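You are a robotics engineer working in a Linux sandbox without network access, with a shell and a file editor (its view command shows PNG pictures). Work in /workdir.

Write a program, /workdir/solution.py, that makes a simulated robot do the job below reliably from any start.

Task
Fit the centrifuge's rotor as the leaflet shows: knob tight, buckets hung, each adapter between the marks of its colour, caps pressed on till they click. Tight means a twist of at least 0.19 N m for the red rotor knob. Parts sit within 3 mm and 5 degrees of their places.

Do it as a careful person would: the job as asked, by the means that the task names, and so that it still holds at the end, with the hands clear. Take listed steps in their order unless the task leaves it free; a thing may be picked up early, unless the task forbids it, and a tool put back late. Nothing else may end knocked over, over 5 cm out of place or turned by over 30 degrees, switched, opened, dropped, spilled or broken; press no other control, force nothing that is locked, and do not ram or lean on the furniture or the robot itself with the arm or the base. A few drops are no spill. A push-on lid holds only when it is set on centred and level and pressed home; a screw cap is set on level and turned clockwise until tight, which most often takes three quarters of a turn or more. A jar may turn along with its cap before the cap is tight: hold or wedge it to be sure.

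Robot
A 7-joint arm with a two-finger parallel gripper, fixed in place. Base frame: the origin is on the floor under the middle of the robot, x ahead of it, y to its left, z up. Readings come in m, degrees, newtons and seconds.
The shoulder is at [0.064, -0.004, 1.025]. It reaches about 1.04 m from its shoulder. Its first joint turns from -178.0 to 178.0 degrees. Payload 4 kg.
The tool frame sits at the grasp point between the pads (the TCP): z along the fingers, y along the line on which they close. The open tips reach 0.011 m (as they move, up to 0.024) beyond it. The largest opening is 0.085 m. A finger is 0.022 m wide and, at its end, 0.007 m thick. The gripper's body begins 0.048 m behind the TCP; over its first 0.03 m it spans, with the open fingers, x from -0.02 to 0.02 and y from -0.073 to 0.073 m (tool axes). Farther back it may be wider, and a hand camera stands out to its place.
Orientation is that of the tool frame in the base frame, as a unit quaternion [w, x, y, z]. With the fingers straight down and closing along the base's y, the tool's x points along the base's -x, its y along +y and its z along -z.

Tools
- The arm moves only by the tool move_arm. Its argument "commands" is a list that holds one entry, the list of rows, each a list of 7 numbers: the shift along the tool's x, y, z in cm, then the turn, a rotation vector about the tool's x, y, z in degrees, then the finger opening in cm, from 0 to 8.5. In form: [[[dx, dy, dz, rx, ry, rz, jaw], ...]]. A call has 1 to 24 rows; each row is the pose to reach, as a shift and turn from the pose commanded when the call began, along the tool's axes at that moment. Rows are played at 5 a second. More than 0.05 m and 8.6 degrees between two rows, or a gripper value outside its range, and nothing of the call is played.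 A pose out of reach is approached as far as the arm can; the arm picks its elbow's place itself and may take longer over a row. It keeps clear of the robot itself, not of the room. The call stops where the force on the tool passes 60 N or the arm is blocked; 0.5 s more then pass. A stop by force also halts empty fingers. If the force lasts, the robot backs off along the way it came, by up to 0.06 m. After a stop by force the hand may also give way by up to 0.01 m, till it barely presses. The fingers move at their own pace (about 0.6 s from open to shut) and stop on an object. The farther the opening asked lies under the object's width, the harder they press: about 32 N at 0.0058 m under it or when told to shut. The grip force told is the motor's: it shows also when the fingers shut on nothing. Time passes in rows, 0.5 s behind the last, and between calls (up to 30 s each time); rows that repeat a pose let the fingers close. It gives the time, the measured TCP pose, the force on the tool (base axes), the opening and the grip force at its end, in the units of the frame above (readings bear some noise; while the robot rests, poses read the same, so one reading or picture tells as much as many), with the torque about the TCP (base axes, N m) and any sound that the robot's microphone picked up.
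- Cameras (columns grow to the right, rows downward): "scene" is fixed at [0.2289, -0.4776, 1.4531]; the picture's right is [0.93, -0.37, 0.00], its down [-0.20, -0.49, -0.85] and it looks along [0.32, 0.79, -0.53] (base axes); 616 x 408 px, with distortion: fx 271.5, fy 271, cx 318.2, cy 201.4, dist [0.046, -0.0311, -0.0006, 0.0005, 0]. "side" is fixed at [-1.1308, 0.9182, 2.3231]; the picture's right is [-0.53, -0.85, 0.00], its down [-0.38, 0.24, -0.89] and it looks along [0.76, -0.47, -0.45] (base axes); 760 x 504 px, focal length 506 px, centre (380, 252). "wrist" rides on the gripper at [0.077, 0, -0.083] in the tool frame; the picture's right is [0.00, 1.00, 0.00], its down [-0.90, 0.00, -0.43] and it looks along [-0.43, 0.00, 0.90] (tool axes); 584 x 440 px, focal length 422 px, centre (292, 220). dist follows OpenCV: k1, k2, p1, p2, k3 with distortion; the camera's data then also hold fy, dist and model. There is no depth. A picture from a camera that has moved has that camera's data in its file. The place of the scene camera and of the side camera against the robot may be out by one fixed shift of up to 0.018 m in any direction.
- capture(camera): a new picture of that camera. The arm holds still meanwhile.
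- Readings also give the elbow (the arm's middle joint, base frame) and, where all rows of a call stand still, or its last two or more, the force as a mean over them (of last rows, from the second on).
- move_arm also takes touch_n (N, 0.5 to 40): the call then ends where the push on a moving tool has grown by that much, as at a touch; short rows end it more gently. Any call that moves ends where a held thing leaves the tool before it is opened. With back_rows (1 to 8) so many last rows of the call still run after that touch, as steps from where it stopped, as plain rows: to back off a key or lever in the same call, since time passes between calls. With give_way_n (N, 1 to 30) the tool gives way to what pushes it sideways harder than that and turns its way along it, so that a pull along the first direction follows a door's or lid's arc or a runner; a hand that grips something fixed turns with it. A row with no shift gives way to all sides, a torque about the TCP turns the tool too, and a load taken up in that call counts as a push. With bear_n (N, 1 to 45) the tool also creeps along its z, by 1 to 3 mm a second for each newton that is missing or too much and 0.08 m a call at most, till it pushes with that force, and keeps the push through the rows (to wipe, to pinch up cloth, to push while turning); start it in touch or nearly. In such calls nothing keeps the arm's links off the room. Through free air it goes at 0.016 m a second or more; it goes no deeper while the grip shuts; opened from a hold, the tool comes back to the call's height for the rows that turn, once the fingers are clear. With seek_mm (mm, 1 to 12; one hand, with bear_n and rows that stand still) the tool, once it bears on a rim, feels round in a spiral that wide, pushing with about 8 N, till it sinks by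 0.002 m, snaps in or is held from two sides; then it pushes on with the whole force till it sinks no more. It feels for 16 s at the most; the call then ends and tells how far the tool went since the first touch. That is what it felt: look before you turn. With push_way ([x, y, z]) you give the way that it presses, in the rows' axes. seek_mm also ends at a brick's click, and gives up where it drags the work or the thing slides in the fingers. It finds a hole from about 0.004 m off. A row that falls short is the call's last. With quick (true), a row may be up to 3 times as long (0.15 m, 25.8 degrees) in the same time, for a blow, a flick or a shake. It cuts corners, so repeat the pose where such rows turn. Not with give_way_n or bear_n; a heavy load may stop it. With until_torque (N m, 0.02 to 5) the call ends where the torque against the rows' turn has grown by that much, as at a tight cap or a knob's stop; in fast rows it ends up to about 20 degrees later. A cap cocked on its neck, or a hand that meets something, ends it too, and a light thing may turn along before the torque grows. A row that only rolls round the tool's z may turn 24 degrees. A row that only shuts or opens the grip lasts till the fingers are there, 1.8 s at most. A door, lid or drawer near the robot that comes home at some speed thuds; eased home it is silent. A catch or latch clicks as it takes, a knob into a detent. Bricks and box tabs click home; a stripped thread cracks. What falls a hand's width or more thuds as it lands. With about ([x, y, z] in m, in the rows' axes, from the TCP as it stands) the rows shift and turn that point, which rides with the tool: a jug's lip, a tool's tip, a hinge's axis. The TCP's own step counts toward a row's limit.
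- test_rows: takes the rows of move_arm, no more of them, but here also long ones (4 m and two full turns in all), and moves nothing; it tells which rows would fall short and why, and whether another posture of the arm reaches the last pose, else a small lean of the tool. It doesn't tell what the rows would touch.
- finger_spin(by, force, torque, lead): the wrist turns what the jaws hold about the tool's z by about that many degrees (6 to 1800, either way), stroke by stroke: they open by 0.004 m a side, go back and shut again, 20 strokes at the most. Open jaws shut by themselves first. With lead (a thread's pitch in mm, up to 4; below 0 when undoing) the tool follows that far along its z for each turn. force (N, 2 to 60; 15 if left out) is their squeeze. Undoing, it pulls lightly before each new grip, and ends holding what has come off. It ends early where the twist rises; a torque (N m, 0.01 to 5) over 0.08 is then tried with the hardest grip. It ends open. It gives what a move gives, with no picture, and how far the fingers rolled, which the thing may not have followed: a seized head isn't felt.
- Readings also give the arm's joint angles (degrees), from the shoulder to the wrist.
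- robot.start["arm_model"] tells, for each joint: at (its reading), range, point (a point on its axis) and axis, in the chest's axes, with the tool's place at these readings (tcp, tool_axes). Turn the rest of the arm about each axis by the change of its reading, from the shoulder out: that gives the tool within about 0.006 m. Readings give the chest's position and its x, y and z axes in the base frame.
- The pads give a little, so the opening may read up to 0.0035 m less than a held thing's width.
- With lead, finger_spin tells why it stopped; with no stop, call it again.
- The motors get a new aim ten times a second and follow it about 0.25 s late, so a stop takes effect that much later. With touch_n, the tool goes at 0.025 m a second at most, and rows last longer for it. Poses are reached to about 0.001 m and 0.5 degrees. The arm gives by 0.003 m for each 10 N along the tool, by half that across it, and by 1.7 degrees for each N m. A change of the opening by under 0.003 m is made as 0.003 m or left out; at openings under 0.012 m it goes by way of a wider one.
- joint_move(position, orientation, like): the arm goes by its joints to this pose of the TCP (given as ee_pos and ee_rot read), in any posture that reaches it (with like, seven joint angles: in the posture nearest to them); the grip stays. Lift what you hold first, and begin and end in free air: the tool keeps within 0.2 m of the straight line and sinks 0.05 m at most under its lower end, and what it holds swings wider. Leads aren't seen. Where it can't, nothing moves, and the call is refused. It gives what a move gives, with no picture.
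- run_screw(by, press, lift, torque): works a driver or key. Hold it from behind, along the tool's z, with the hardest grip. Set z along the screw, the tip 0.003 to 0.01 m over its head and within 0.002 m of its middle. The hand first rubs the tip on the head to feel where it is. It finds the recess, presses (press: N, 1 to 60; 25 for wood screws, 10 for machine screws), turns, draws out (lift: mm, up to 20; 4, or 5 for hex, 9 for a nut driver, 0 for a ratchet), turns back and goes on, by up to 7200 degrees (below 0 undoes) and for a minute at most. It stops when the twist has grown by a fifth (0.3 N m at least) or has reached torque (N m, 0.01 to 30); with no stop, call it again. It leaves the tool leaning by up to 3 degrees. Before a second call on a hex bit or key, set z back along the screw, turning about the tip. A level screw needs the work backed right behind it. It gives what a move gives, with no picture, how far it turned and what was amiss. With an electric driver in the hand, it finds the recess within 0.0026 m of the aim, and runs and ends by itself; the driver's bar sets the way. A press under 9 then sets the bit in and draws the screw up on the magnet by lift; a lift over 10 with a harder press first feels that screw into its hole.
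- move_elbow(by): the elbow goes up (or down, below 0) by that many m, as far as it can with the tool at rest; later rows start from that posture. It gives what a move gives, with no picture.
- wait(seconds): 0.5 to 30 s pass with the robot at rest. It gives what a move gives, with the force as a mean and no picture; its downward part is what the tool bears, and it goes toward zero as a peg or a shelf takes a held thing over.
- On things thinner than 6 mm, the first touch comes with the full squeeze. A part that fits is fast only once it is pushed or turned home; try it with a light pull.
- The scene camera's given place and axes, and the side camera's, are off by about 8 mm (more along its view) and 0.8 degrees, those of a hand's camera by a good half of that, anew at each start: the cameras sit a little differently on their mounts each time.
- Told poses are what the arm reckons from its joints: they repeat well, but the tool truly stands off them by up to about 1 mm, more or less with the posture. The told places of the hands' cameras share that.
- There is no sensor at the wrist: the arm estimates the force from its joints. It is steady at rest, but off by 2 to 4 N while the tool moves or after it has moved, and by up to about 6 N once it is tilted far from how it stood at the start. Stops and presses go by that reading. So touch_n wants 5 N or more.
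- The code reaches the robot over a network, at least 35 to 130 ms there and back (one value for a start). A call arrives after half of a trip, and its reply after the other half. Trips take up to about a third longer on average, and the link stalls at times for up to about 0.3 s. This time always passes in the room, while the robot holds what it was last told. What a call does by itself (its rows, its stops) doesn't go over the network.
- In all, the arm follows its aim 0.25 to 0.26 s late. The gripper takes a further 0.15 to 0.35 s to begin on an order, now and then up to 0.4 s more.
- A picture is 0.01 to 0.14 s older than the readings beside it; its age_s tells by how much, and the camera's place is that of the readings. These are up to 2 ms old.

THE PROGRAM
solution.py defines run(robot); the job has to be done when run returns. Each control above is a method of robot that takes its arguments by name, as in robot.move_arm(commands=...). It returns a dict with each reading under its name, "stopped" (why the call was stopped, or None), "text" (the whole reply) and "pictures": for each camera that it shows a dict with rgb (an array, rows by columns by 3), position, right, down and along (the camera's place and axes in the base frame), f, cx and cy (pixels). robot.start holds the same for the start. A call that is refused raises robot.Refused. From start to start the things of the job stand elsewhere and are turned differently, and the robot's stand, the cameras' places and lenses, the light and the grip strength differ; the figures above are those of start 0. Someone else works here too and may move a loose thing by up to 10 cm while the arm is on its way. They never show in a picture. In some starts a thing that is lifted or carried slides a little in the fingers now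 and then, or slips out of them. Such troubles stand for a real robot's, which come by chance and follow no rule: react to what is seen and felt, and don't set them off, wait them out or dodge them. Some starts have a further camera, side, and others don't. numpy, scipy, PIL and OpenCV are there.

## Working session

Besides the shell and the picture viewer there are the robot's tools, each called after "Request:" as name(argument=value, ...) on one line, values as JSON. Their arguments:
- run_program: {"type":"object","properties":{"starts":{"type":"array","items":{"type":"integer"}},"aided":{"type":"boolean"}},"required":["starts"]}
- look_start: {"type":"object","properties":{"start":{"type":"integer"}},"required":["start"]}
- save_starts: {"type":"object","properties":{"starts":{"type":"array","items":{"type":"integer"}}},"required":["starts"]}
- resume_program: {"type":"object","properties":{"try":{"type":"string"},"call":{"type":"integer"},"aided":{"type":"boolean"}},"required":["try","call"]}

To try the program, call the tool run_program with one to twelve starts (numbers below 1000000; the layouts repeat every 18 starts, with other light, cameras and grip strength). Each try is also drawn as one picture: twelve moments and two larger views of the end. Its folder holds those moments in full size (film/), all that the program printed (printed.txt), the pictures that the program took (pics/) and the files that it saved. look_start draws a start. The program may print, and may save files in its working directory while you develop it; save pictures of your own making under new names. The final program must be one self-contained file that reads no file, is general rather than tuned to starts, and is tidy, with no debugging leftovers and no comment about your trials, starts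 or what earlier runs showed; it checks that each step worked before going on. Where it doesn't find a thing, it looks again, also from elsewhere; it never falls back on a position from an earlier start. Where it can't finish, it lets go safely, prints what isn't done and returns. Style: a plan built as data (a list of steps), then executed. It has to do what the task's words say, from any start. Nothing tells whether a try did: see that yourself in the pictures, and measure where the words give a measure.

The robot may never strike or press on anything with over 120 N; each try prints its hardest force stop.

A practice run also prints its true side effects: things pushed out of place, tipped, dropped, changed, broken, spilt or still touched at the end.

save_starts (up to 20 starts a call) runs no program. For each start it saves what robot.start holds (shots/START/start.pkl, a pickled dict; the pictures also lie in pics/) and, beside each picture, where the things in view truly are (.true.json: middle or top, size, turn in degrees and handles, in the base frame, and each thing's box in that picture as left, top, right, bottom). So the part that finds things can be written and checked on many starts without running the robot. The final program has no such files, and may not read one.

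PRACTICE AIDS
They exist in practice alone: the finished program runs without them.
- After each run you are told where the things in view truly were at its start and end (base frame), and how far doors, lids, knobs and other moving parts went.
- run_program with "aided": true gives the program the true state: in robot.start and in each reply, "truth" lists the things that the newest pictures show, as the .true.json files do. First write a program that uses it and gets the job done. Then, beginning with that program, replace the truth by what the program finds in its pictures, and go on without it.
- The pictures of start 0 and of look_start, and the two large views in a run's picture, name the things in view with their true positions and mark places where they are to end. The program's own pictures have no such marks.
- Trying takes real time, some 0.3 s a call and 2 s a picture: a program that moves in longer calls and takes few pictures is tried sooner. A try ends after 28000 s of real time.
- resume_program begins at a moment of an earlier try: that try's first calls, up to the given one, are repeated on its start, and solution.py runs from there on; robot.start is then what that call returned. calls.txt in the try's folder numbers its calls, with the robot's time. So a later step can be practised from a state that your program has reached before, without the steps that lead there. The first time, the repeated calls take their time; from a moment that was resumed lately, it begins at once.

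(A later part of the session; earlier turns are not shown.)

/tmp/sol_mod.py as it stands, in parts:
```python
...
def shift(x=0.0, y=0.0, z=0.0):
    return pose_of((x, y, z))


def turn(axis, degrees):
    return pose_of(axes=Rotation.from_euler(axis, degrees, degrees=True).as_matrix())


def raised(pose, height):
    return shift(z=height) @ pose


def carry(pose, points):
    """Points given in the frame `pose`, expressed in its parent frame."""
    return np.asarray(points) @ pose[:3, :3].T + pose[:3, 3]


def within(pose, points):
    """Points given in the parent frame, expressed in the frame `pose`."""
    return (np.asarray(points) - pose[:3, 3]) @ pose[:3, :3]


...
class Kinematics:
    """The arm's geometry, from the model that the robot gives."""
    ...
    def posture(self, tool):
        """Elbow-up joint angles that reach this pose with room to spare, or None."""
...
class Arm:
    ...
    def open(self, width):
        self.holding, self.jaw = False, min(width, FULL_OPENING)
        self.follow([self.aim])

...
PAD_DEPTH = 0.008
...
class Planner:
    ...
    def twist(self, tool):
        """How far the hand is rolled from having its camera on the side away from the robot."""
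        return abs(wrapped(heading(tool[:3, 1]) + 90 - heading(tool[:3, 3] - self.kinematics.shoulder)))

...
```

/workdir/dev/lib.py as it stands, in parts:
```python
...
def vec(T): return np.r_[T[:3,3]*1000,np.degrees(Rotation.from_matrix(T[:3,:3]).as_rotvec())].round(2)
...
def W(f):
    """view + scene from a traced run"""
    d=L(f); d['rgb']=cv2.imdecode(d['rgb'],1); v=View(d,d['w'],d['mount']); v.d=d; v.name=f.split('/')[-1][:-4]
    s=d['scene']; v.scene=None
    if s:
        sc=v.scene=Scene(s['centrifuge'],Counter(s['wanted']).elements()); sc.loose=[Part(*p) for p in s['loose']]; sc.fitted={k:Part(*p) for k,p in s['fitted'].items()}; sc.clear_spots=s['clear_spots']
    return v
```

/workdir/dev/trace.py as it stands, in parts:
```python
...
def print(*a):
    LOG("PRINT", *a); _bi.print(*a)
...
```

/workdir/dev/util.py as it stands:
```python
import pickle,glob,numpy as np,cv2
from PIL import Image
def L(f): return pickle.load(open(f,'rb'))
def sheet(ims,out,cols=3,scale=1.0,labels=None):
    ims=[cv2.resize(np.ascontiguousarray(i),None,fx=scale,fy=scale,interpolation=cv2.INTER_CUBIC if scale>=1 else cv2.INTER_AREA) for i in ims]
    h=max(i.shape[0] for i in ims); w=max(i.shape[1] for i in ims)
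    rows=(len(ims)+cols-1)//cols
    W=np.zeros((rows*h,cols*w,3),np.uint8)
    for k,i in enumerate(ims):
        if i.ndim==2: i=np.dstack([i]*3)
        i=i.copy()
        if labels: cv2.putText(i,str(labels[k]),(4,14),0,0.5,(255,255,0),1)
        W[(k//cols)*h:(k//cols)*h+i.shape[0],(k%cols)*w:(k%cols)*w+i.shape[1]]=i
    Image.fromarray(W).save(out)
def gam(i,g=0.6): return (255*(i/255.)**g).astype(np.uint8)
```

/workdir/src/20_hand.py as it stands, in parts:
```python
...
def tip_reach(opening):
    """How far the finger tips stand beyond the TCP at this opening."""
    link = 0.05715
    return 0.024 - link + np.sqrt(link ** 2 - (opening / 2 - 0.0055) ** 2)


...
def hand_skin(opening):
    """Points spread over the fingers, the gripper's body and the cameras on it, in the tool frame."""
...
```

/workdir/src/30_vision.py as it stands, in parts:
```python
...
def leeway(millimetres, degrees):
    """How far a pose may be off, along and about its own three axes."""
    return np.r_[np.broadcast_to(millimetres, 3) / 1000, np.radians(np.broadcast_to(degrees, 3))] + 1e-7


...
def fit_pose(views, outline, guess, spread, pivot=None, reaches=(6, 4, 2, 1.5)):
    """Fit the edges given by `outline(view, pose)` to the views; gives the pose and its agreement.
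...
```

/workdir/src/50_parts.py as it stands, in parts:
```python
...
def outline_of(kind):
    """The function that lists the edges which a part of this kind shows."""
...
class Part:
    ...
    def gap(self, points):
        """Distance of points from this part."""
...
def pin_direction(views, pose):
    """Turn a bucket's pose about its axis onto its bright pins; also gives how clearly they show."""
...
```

```bash
cd /workdir && f=runs/010_start3/log.txt; sed -n '/STEP set a cap on bucket 1/,/STEP set a cap on bucket 2/p' $f | grep -v "capture\|loose" | cut -c1-150 | grep -v "move_arm  t.*w 0.0 .*\]  $" | tail -n +9; grep "^press\|STEP press\|snap" $f | cut -c1-120 | tail -n +12; sed -n '/STEP set a cap on bucket 3/,/STEP press cap 3/p' $f | grep -B7 -A8 PRINT | cut -c1-200; echo; grep "held\|STEP" runs/010_start5/log.txt | cut -c1-130
```

```text
277 move_arm {'touch_n': 8} t 604.2 [0.6544, -0.113, 0.7645] F [-0.2, 0.2, -0.5] M 0.2 w 0.0672 q [-11, 56, 0, 70, 0, 54, 1]  
279 move_arm  t 606.1 [0.6543, -0.1129, 0.7644] F [-0.1, 0.2, -0.5] M 0.2 w 0.0508 q [-11, 56, 0, 70, 0, 54, 1]  
280 move_arm  t 606.9 [0.6553, -0.1132, 0.7698] F [-0.5, 0.9, -2.1] M 0.13 w 0.0508 q [-11, 56, 0, 69, 0, 55, 1]  
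281 move_arm  t 608.8 [0.6544, -0.1138, 0.9369] F [-0.6, 0.3, -0.8] M 0.24 w 0.0508 q [-11, 45, 0, 58, 0, 76, 1]  
   held cap in cf [-145.5 -399.7  172.6    0.3    0.4  -40.5] in hand [-0.1 -0.3 10.8] [0.5 0.1]
283 joint_move  t 611.9 [0.4672, 0.333, 0.9351] F [1.5, 1.6, 2.1] M 0.0 w 0.0508 q [38, 34, -1, 80, 0, 65, 26]  
   held cap in cf [  3.5  62.  171.8   0.4  -2.1  34.5] in hand [ 1.3 -0.5 11. ] [-1.6  0.2]
285 move_arm  t 613.2 [0.4678, 0.3312, 0.9089] F [1.1, 0.7, 2.6] M 0.14 w 0.0508 q [39, 37, 0, 80, 1, 64, 25]  
   held cap in cf [  1.6  59.9 145.2  -0.2   0.2  34.5] in hand [ 0.5  0.5 10.8] [-1.4  0.1]
287 move_arm  t 614.1 [0.467, 0.3321, 0.9087] F [0.5, -0.3, 2.3] M 0.19 w 0.0508 q [39, 37, -1, 80, 1, 64, 25]  
   held cap in cf [  2.   61.4 145.1   0.1  -0.3  34.5] in hand [ 0.7  0.3 10.7] [-1.7  0.2]
289 move_arm {'touch_n': 7} t 616.6 [0.4669, 0.3333, 0.8851] F [-1.4, -1.8, 3.0] M 0.06 w 0.0508 q [39, 39, -1, 82, 2, 61, 24]  stopped in row 9: the 
   held cap in cf [  2.6  61.8 121.6  -0.   -0.2  34.4] in hand [ 0.7  0.5 10.9] [-1.8  0.3]
291 move_arm  t 617.7 [0.4672, 0.3322, 0.8841] F [-1.3, -0.7, 0.7] M 0.15 w 0.0598 q [39, 39, -1, 82, 2, 61, 24]  
292 move_arm  t 618.8 [0.4671, 0.3322, 0.9345] F [-0.6, 0.5, 1.2] M 0.17 w 0.0598 q [39, 35, -1, 78, 2, 68, 24]  
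293 joint_move  t 621.5 [0.4797, 0.2631, 0.9725] F [1.9, 1.0, -2.2] M 0.23 w 0.0598 q [29, 15, 0, 110, -10, 30, 19]  
294 move_arm  t 622.7 [0.4797, 0.2633, 0.9725] F [2.0, 1.0, -2.2] M 0.23 w 0.0851 q [29, 15, 0, 110, -10, 30, 19]  
   inspect ('rotor', None) 1.0 [-0.2  0.2 92.5 -0.   0.  88.9]
   inspect ('knob', None) 1.0 [ -0.3   0.4 122.9   0.   -0.    0. ]
   inspect ('bucket', 0) 0.0 [  1.9  61.1  50.    0.    0.  -90.1]
   inspect ('bucket', 1) 0.53 [-61.4   0.3  52.5  -0.    0.   -0.1]
   inspect ('bucket', 2) 0.47 [ -0.7 -60.8  52.5  -0.   -0.  -91.4]
   inspect ('bucket', 3) 0.59 [61.5 -1.8 52.1 -0.  -0.  -1. ]
   inspect ('yellow adapter', 0) 0.0 [   1.8   63.3   54.     0.     0.  -100.5]
   inspect ('blue adapter', 1) 0.98 [-62.9   0.8  53.7   0.    0.  -70.5]
   inspect ('yellow adapter', 2) 0.98 [ -1.4 -62.2  54.1   0.    0.  -85.5]
   inspect ('blue adapter', 3) 0.98 [ 63.1  -2.2  54.1   0.   -0.  139.5]
   inspect ('cap', 0) 0.89 [  2.3  61.9 121.6   0.    0.   34.5]
STEP press cap 1 till it clicks
296 joint_move  t 625.7 [0.4661, 0.3324, 0.9288] F [1.1, 0.4, 1.4] M 0.09 w 0.0851 q [39, 35, -1, 80, 0, 65, 0]  
press 0.004 [0.1 0.8 6.7] out 0.6 [-0.   0.  -0.1 -0.2  0.4  0.2] -1.4069019517192384e-05
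press 0.007 [-1.4 -0.3 11.6] out -1.3 [ 0.2 -0.3  0.2 -0.2  0.5  0.2] 0.0002395071343414548
press 0.01 [-1.9 -0.7 16.2] out -1.9 [ 0.2 -0.7  0.2 -0.2  0.6  0.2] 0.00019767467479608176
302 move_arm  t 632.6 [0.4661, 0.3329, 0.9076] F [-1.2, -0.4, 20.2] M 0.19 w 0.0 q [39, 36, -1, 83, 1, 61, 0] snap 
press 0.013 [-2.4 -0.7 19.5] out -2.3 [ 0.1 -0.1  1.7 -0.2  0.6  0.2] 0.00011271905741211363
305 joint_move  t 637.3 [0.4798, 0.2627, 0.9724] F [0.5, 0.5, -2.7] M 0.14 w 0.0 q [26, 15, -3, 110, -8, 30, 17]  
306 move_arm  t 638.9 [0.4801, 0.2629, 0.9719] F [0.0, 0.8, -2.7] M 0.2 w 0.0847 q [27, 15, -3, 110, -8, 30, 17]  
   inspect ('rotor', None) 1.0 [-0.1  0.2 92.6 -0.   0.  88.9]
   inspect ('knob', None) 1.0 [ -0.1   0.4 122.7   0.   -0.    0. ]
   inspect ('bucket', 0) 0.1 [  1.7  61.8  50.2   0.    0.  -90.1]
   inspect ('bucket', 1) 0.49 [-61.2   0.2  52.2  -0.    0.   -0.1]
   inspect ('bucket', 2) 0.58 [ -0.8 -60.8  52.2  -0.   -0.  -91.4]
   inspect ('bucket', 3) 0.6 [61.5 -1.8 52.3 -0.  -0.  -1. ]
   inspect ('yellow adapter', 0) 0.0 [   1.8   63.3   54.     0.     0.  -100.5]
   inspect ('blue adapter', 1) 1.0 [-62.7   0.9  53.7   0.    0.  -70.5]
   inspect ('yellow adapter', 2) 1.0 [ -1.3 -62.1  54.1   0.    0.  -85.5]
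   inspect ('blue adapter', 3) 0.97 [ 63.1  -2.2  54.4   0.   -0.  139.5]
   inspect ('cap', 0) 0.83 [  2.1  62.2 120.    0.    0.   34.5]
STEP set a cap on bucket 2
STEP press cap 3 till it clicks
press 0.004 [-1.4 -3.6  7.7] out -2.8 [ 0.   0.3 -0.1  0.1  0.2 -0.1] 2.9499862068779913e-05
press 0.007 [-1.5 -3.7 12.3] out -3.0 [ 0.4  0.4  0.2  0.   0.4 -0.1] 0.0003429126662907666
395 move_arm  t 753.5 [0.5455, 0.2371, 0.908] F [-0.9, -1.2, 15.9] M 0.16 w 0.0 q [26, 38, 0, 79, 0, 63, -1] snap 
press 0.01 [-1.5 -3.8 15.3] out -3.0 [ 0.2  0.4  1.3  0.   0.5 -0.2] 0.00020912753474523527
STEP press cap 4 till it clicks
press 0.004 [ 1.5 -1.2  5.6] out 0.6 [ 0.1 -0.1 -0.1 -0.  -0.2  0. ] -1.5163141185414927e-05
press 0.007 [ 1.3 -1.4  9.6] out 0.3 [-0.1 -0.5  0.1  0.1 -0.3  0. ] 0.00042892547760418345
press 0.01 [ 1.2 -1.2 13.5] out 0.3 [-0.1 -0.4  0.3  0.3 -0.3  0. ] 0.00034538534672702565
434 move_arm  t 808.9 [0.5541, 0.3246, 0.9079] F [-0.2, -2.0, 16.7] M 0.31 w 0.0 q [34, 44, 1, 66, -1, 69, -128] snap 
press 0.013 [ 0.1 -2.2 15.8] out -1.1 [-0.1 -0.6  1.4  0.3 -0.3  0. ] 0.0005124656084812485
   loose cap(3,-415) cap(128,-328) missing {}
351 move_arm {'touch_n': 8} t 697.6 [0.7756, -0.0289, 0.7652] F [1.3, 0.6, 1.6] M 0.09 w 0.0672 q [-2, 64, 2, 51, -2, 54, 4]  
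352 capture ['fit', 'take', 'watch']
   loose cap(3,-415) cap(128,-328) missing {}
353 move_arm  t 699.4 [0.7759, -0.029, 0.766] F [0.9, 1.2, 0.9] M 0.14 w 0.0504 q [-2, 64, 2, 51, -2, 55, 4]  
354 move_arm  t 700.1 [0.7761, -0.0287, 0.7717] F [0.2, 0.4, -1.1] M 0.08 w 0.0504 q [-2, 64, 2, 51, -2, 55, 4]  
355 move_arm  t 701.8 [0.7763, -0.0297, 0.9156] F [1.2, 1.7, 1.3] M -0.06 w 0.0395 q [-2, 56, 2, 41, -2, 73, 3]  stopped in row 7: the held thing left the tool; the commande
PRINT set a cap on bucket 3: the part slipped out of the fingers
356 move_arm  t 702.5 [0.7758, -0.0296, 0.9375] F [2.0, 0.5, -0.2] M 0.1 w 0.0 q [-2, 56, 2, 38, -2, 77, 3]  
357 move_arm  t 704.0 [0.7763, -0.0295, 0.9373] F [0.7, 1.3, 0.7] M 0.19 w 0.0851 q [-2, 56, 2, 37, -2, 77, 3]  
358 joint_move  t 708.1 [0.2847, 0.4911, 1.1316] F [3.2, 1.7, 2.2] M 0.02 w 0.0851 q [72, 15, -2, 79, 15, 65, -36]  
359 capture ['regroup', 'look_around', 'look_from']
   loose cap(128,-328) missing {'cap': 1}
360 joint_move  t 713.5 [0.6752, 0.0348, 1.1323] F [3.2, 2.0, -0.1] M 0.44 w 0.0851 q [-7, 29, -2, 58, -18, 75, 47]  
361 capture ['regroup', 'look_around', 'look_from']
   loose cap(128,-328) cap(31,-406) missing {}

STEP find the centrifuge and the parts
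STEP set the rotor on the spindle
32 capture ['take', 'g', 'look_at_held']
   held rotor in cf [-80.1 239.  172.8   0.1   0.   -4.9] in hand [ 0.6 -0.6 24.8] [-0.   0.1]
34 capture ['fit', 'g', 'look_at_held']
   held rotor in cf [ -0.5  -0.4 171.7  -0.1   0.3 -89.7] in hand [ 0.8 -0.  25.1] [ 0.3 -0.1]
36 capture ['line_up', 'g', 'look_at_held']
   held rotor in cf [ -0.3   0.8 139.    0.2  -0.1 -90.2] in hand [-0.1 -0.2 25.1] [0.2 0.1]
38 capture ['line_up', 'g', 'look_at_held']
   held rotor in cf [  0.7  -0.7 138.6   0.2  -0.  -90.2] in hand [ 0.9 -0.4 25.5] [0.3 0.3]
40 capture ['line_up', 'g', 'look_at_held']
   held rotor in cf [ -0.6   0.4 139.9  -0.4   0.2 -89.9] in hand [ 0.4 -0.2 24.6] [ 0.4 -0.1]
42 capture ['line_up', 'g', 'look_at_held']
   held rotor in cf [ -0.3   0.3 139.   -0.1  -0.2 -89.8] in hand [-0.1 -0.1 24.6] [ 0.1 -0.2]
44 capture ['fit', 'g', 'look_at_held']
   held rotor in cf [  0.4  -0.4  92.7   0.1   0.2 -89.9] in hand [ 0.2 -0.3 25. ] [0.6 0.1]
STEP set the knob on the stud
60 capture ['take', 'g', 'look_at_held']
   held knob in cf [-119.4  400.5  168.2   -0.8    0.6  -40.5] in hand [ 0.1 -0.3 20.8] [0.9 0.3]
62 capture ['fit', 'g', 'look_at_held']
   held knob in cf [ -0.1  -0.3 171.7  -0.7   0.1 -90. ] in hand [ 0.1 -0.  21.1] [ 1.5 -0.1]
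64 capture ['line_up', 'g', 'look_at_held']
   held knob in cf [ -0.3   0.9 139.1  -0.6   0.2 -90. ] in hand [-0.1 -0.9 20.9] [ 1.9 -0.4]
66 capture ['line_up', 'g', 'look_at_held']
   held knob in cf [ -0.4  -0.  138.8  -0.1  -0.2 -90. ] in hand [-0.5 -0.9 21.1] [ 1.9 -0.5]
68 capture ['fit', 'g', 'look_at_held']
   held knob in cf [  1.6  -0.1 131.3   0.9  -0.9 -89.9] in hand [ 0.7 -0.5 20.6] [ 0.9 -0.3]
STEP tighten the knob
STEP hang bucket 1
98 capture ['take', 'g', 'look_at_held']
   held bucket in cf [-151.  -219.2  171.7   -0.5   -0.5  -99.2] in hand [-0.9 -0.5 43.8] [-0.3 -0.5]
100 capture ['fit', 'g', 'look_at_held']
   held bucket in cf [ -0.7 -61.9 171.9   0.1   0.5 -91.3] in hand [-1.5 -0.4 43.9] [ 0.1 -0.3]
102 capture ['line_up', 'g', 'look_at_held']
   held bucket in cf [  0.5 -63.  112.9  -0.   -0.5 -89.1] in hand [-1.3  0.  44. ] [-0.3 -0.5]
104 capture ['line_up', 'g', 'look_at_held']
   held bucket in cf [  1.3 -62.  112.5   0.3  -0.  -89.8] in hand [-0.5 -0.6 44.5] [-0.4 -0.2]
106 capture ['line_up', 'g', 'look_at_held']
   held bucket in cf [  0.8 -61.6 113.5   0.6  -0.1 -91.7] in hand [-0.5 -1.1 44. ] [-0.6  0.3]
108 capture ['line_up', 'g', 'look_at_held']
   held bucket in cf [ -0.1 -63.7 112.6  -0.5   0.  -90. ] in hand [ 0.1 -0.1 44.4] [-0.4 -0.1]
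110 capture ['line_up', 'g', 'look_at_held']
   held bucket in cf [ -1.4 -61.7 113.1  -0.6   0.8 -90. ] in hand [-1.1 -0.  44.3] [ 0.4 -0.4]
112 capture ['fit', 'g', 'look_at_held']
   held bucket in cf [  1.  -61.7  49.4   0.6  -0.1 -89.5] in hand [-0.9 -0.1 43.8] [-0.2 -0. ]
STEP hang bucket 2
128 capture ['take', 'g', 'look_at_held']
   held bucket in cf [-145.7 -314.5  172.5    0.1   -1.2  -96. ] in hand [ 5.4  0.  44.4] [-11.  -0.]
STEP hang bucket 2
STEP hang bucket 2
STEP hang bucket 2
```

```bash
cd /workdir && python - <<'E'
import sys; sys.path.insert(0,'/workdir/dev')
from lib import *
ts=[l.split()[1] for l in open('runs/008_start5/calls.txt') if 'capture' in l]
for f,t in list(zip(sorted(glob.glob('runs/008_start5/*.pkl')),ts))[11:]:
    print(f[-18:],t,[(x['centre'],x['yaw'],x['tilt']) for x in L(f)['truth'] if 'adapter' in x['name'] and x['tilt']>5])
# tracking noise
E=[]
for f in sorted(glob.glob('runs/010_start3/*.pkl')):
    v=W(f); E.append(np.r_[(v.tool-v.d['aim'])[:3,3]*1000,vec(inv(v.d['aim'])@v.tool)[3:]])
E=np.array(E); print(E.mean(0),E.std(0),[np.corrcoef(E[1:,i],E[:-1,i])[0,1].round(2) for i in range(6)])
E
grep -i "adapter" runs/008_start5/printed.txt | cut -c1-200 | head; wc -l src/*.py
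```

```text
5/011_heldknob.pkl 75.8 []
012_preadapter.pkl 89.7 []
13_heldadapter.pkl 98.3 [([0.133, 0.531, 0.758], 18.0, 90)]
tart5/014_side.pkl 112.0 [([0.133, 0.531, 0.758], 18.0, 90)]
/015_prebucket.pkl 116.0 [([0.133, 0.531, 0.758], 18.0, 90)]
016_heldbucket.pkl 124.6 [([0.133, 0.531, 0.758], 18.0, 90)]
rt5/017_precap.pkl 136.7 [([0.133, 0.531, 0.758], 18.0, 90)]
t5/018_heldcap.pkl 145.7 [([0.133, 0.531, 0.758], 18.0, 90)]
[ 0.0792 -0.033  -0.2085  0.0547  0.1071 -0.0197] [0.3151 0.3112 0.3775 0.1413 0.1242 0.1229] [np.float64(0.2), np.float64(0.07), np.float64(-0.02), np.float64(0.19), np.float64(0.3), np.float64(0.31)]
REL adapter grip [ 0.  0. 54.] 233 0 0.0365 None None
REL adapter lift [124.  45. 209.] 264 0 0.0 stopped in row 6: the held thing left the tool; the commanded pose is now the measured one thud
REL adapter carry [ 162. -301.  218.] 15 0 0.0 None None
REL adapter back [123.  46. 217.] 264 0 0.0 None None
REL adapter down [-82.  33. 100.] 328 90 0.0 None None
   14 src/00_head.py
  102 src/10_geometry.py
   37 src/20_hand.py
  128 src/25_arm.py
  217 src/30_vision.py
   73 src/40_centrifuge.py
  245 src/50_parts.py
   55 src/60_scene.py
  123 src/70_planner.py
  298 src/80_job.py
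   40 src/90_plan.py
 1332 total
```

```bash
cd /workdir && python - <<'E'
import sys; sys.path.insert(0,'/workdir/dev')
from lib import *
v=W('runs/010_start5/0128.pkl'); sc=v.scene; K=Kinematics(L('shots/5/start.pkl')); P=Planner(K,sc)
pads=v.tool@shift(z=tip_reach(.05)-PAD_DEPTH)
g=pads@turn('y',11)@inv(pads)@v.tool@v.d['held'][1]
pose,sh=fit_pose([v],outline_of('bucket'),g,leeway((4,1,4),(1,3,0)),pads,(12,8,5,3,2)); print(sh, vec(pin_direction([v],pose)[0]), vec(pose))
h=inv(v.tool)@pose
for yaw in (0,180):
    goal=sc.fitted['rotor',None].pose@turn('z',90)@shift(.062,0,-.042)@turn('z',yaw); t=goal@inv(h)
    pts=hand_skin(.058); gp=sc.gap(carry(t,pts)); i=gp.argmin(); print(yaw,P.twist(t),gp[i],pts[i],within(sc.centrifuge,carry(t,pts[i])),K.posture(t),K.posture(raised(t,.12)))
E
```

```text
0.8725490196078431 [537.82 -25.15 911.57   0.53  -1.01 -55.52] [537.82 -25.15 911.57   0.48  -1.02 -50.81]
0 51.28544276510709 -0.01213777748065772 [ 0.082  0.045 -0.135] [0.1672 0.0538 0.2506] [43.4293 47.529   0.     67.3472  8.386  72.7323 43.9692] [43.4297 42.3881  0.     54.7204  8.0109 90.3241 46.5109]
180 128.30882750495644 0.003336101562744071 [-0.02  -0.068 -0.05 ] [ 0.1193 -0.0383  0.1863] [  33.4818   38.3184    0.       86.2553  -11.9945   50.0984 -115.7778] [  33.4826   31.1987    0.       75.0944   -9.8946   68.0516 -119.809 ]
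```

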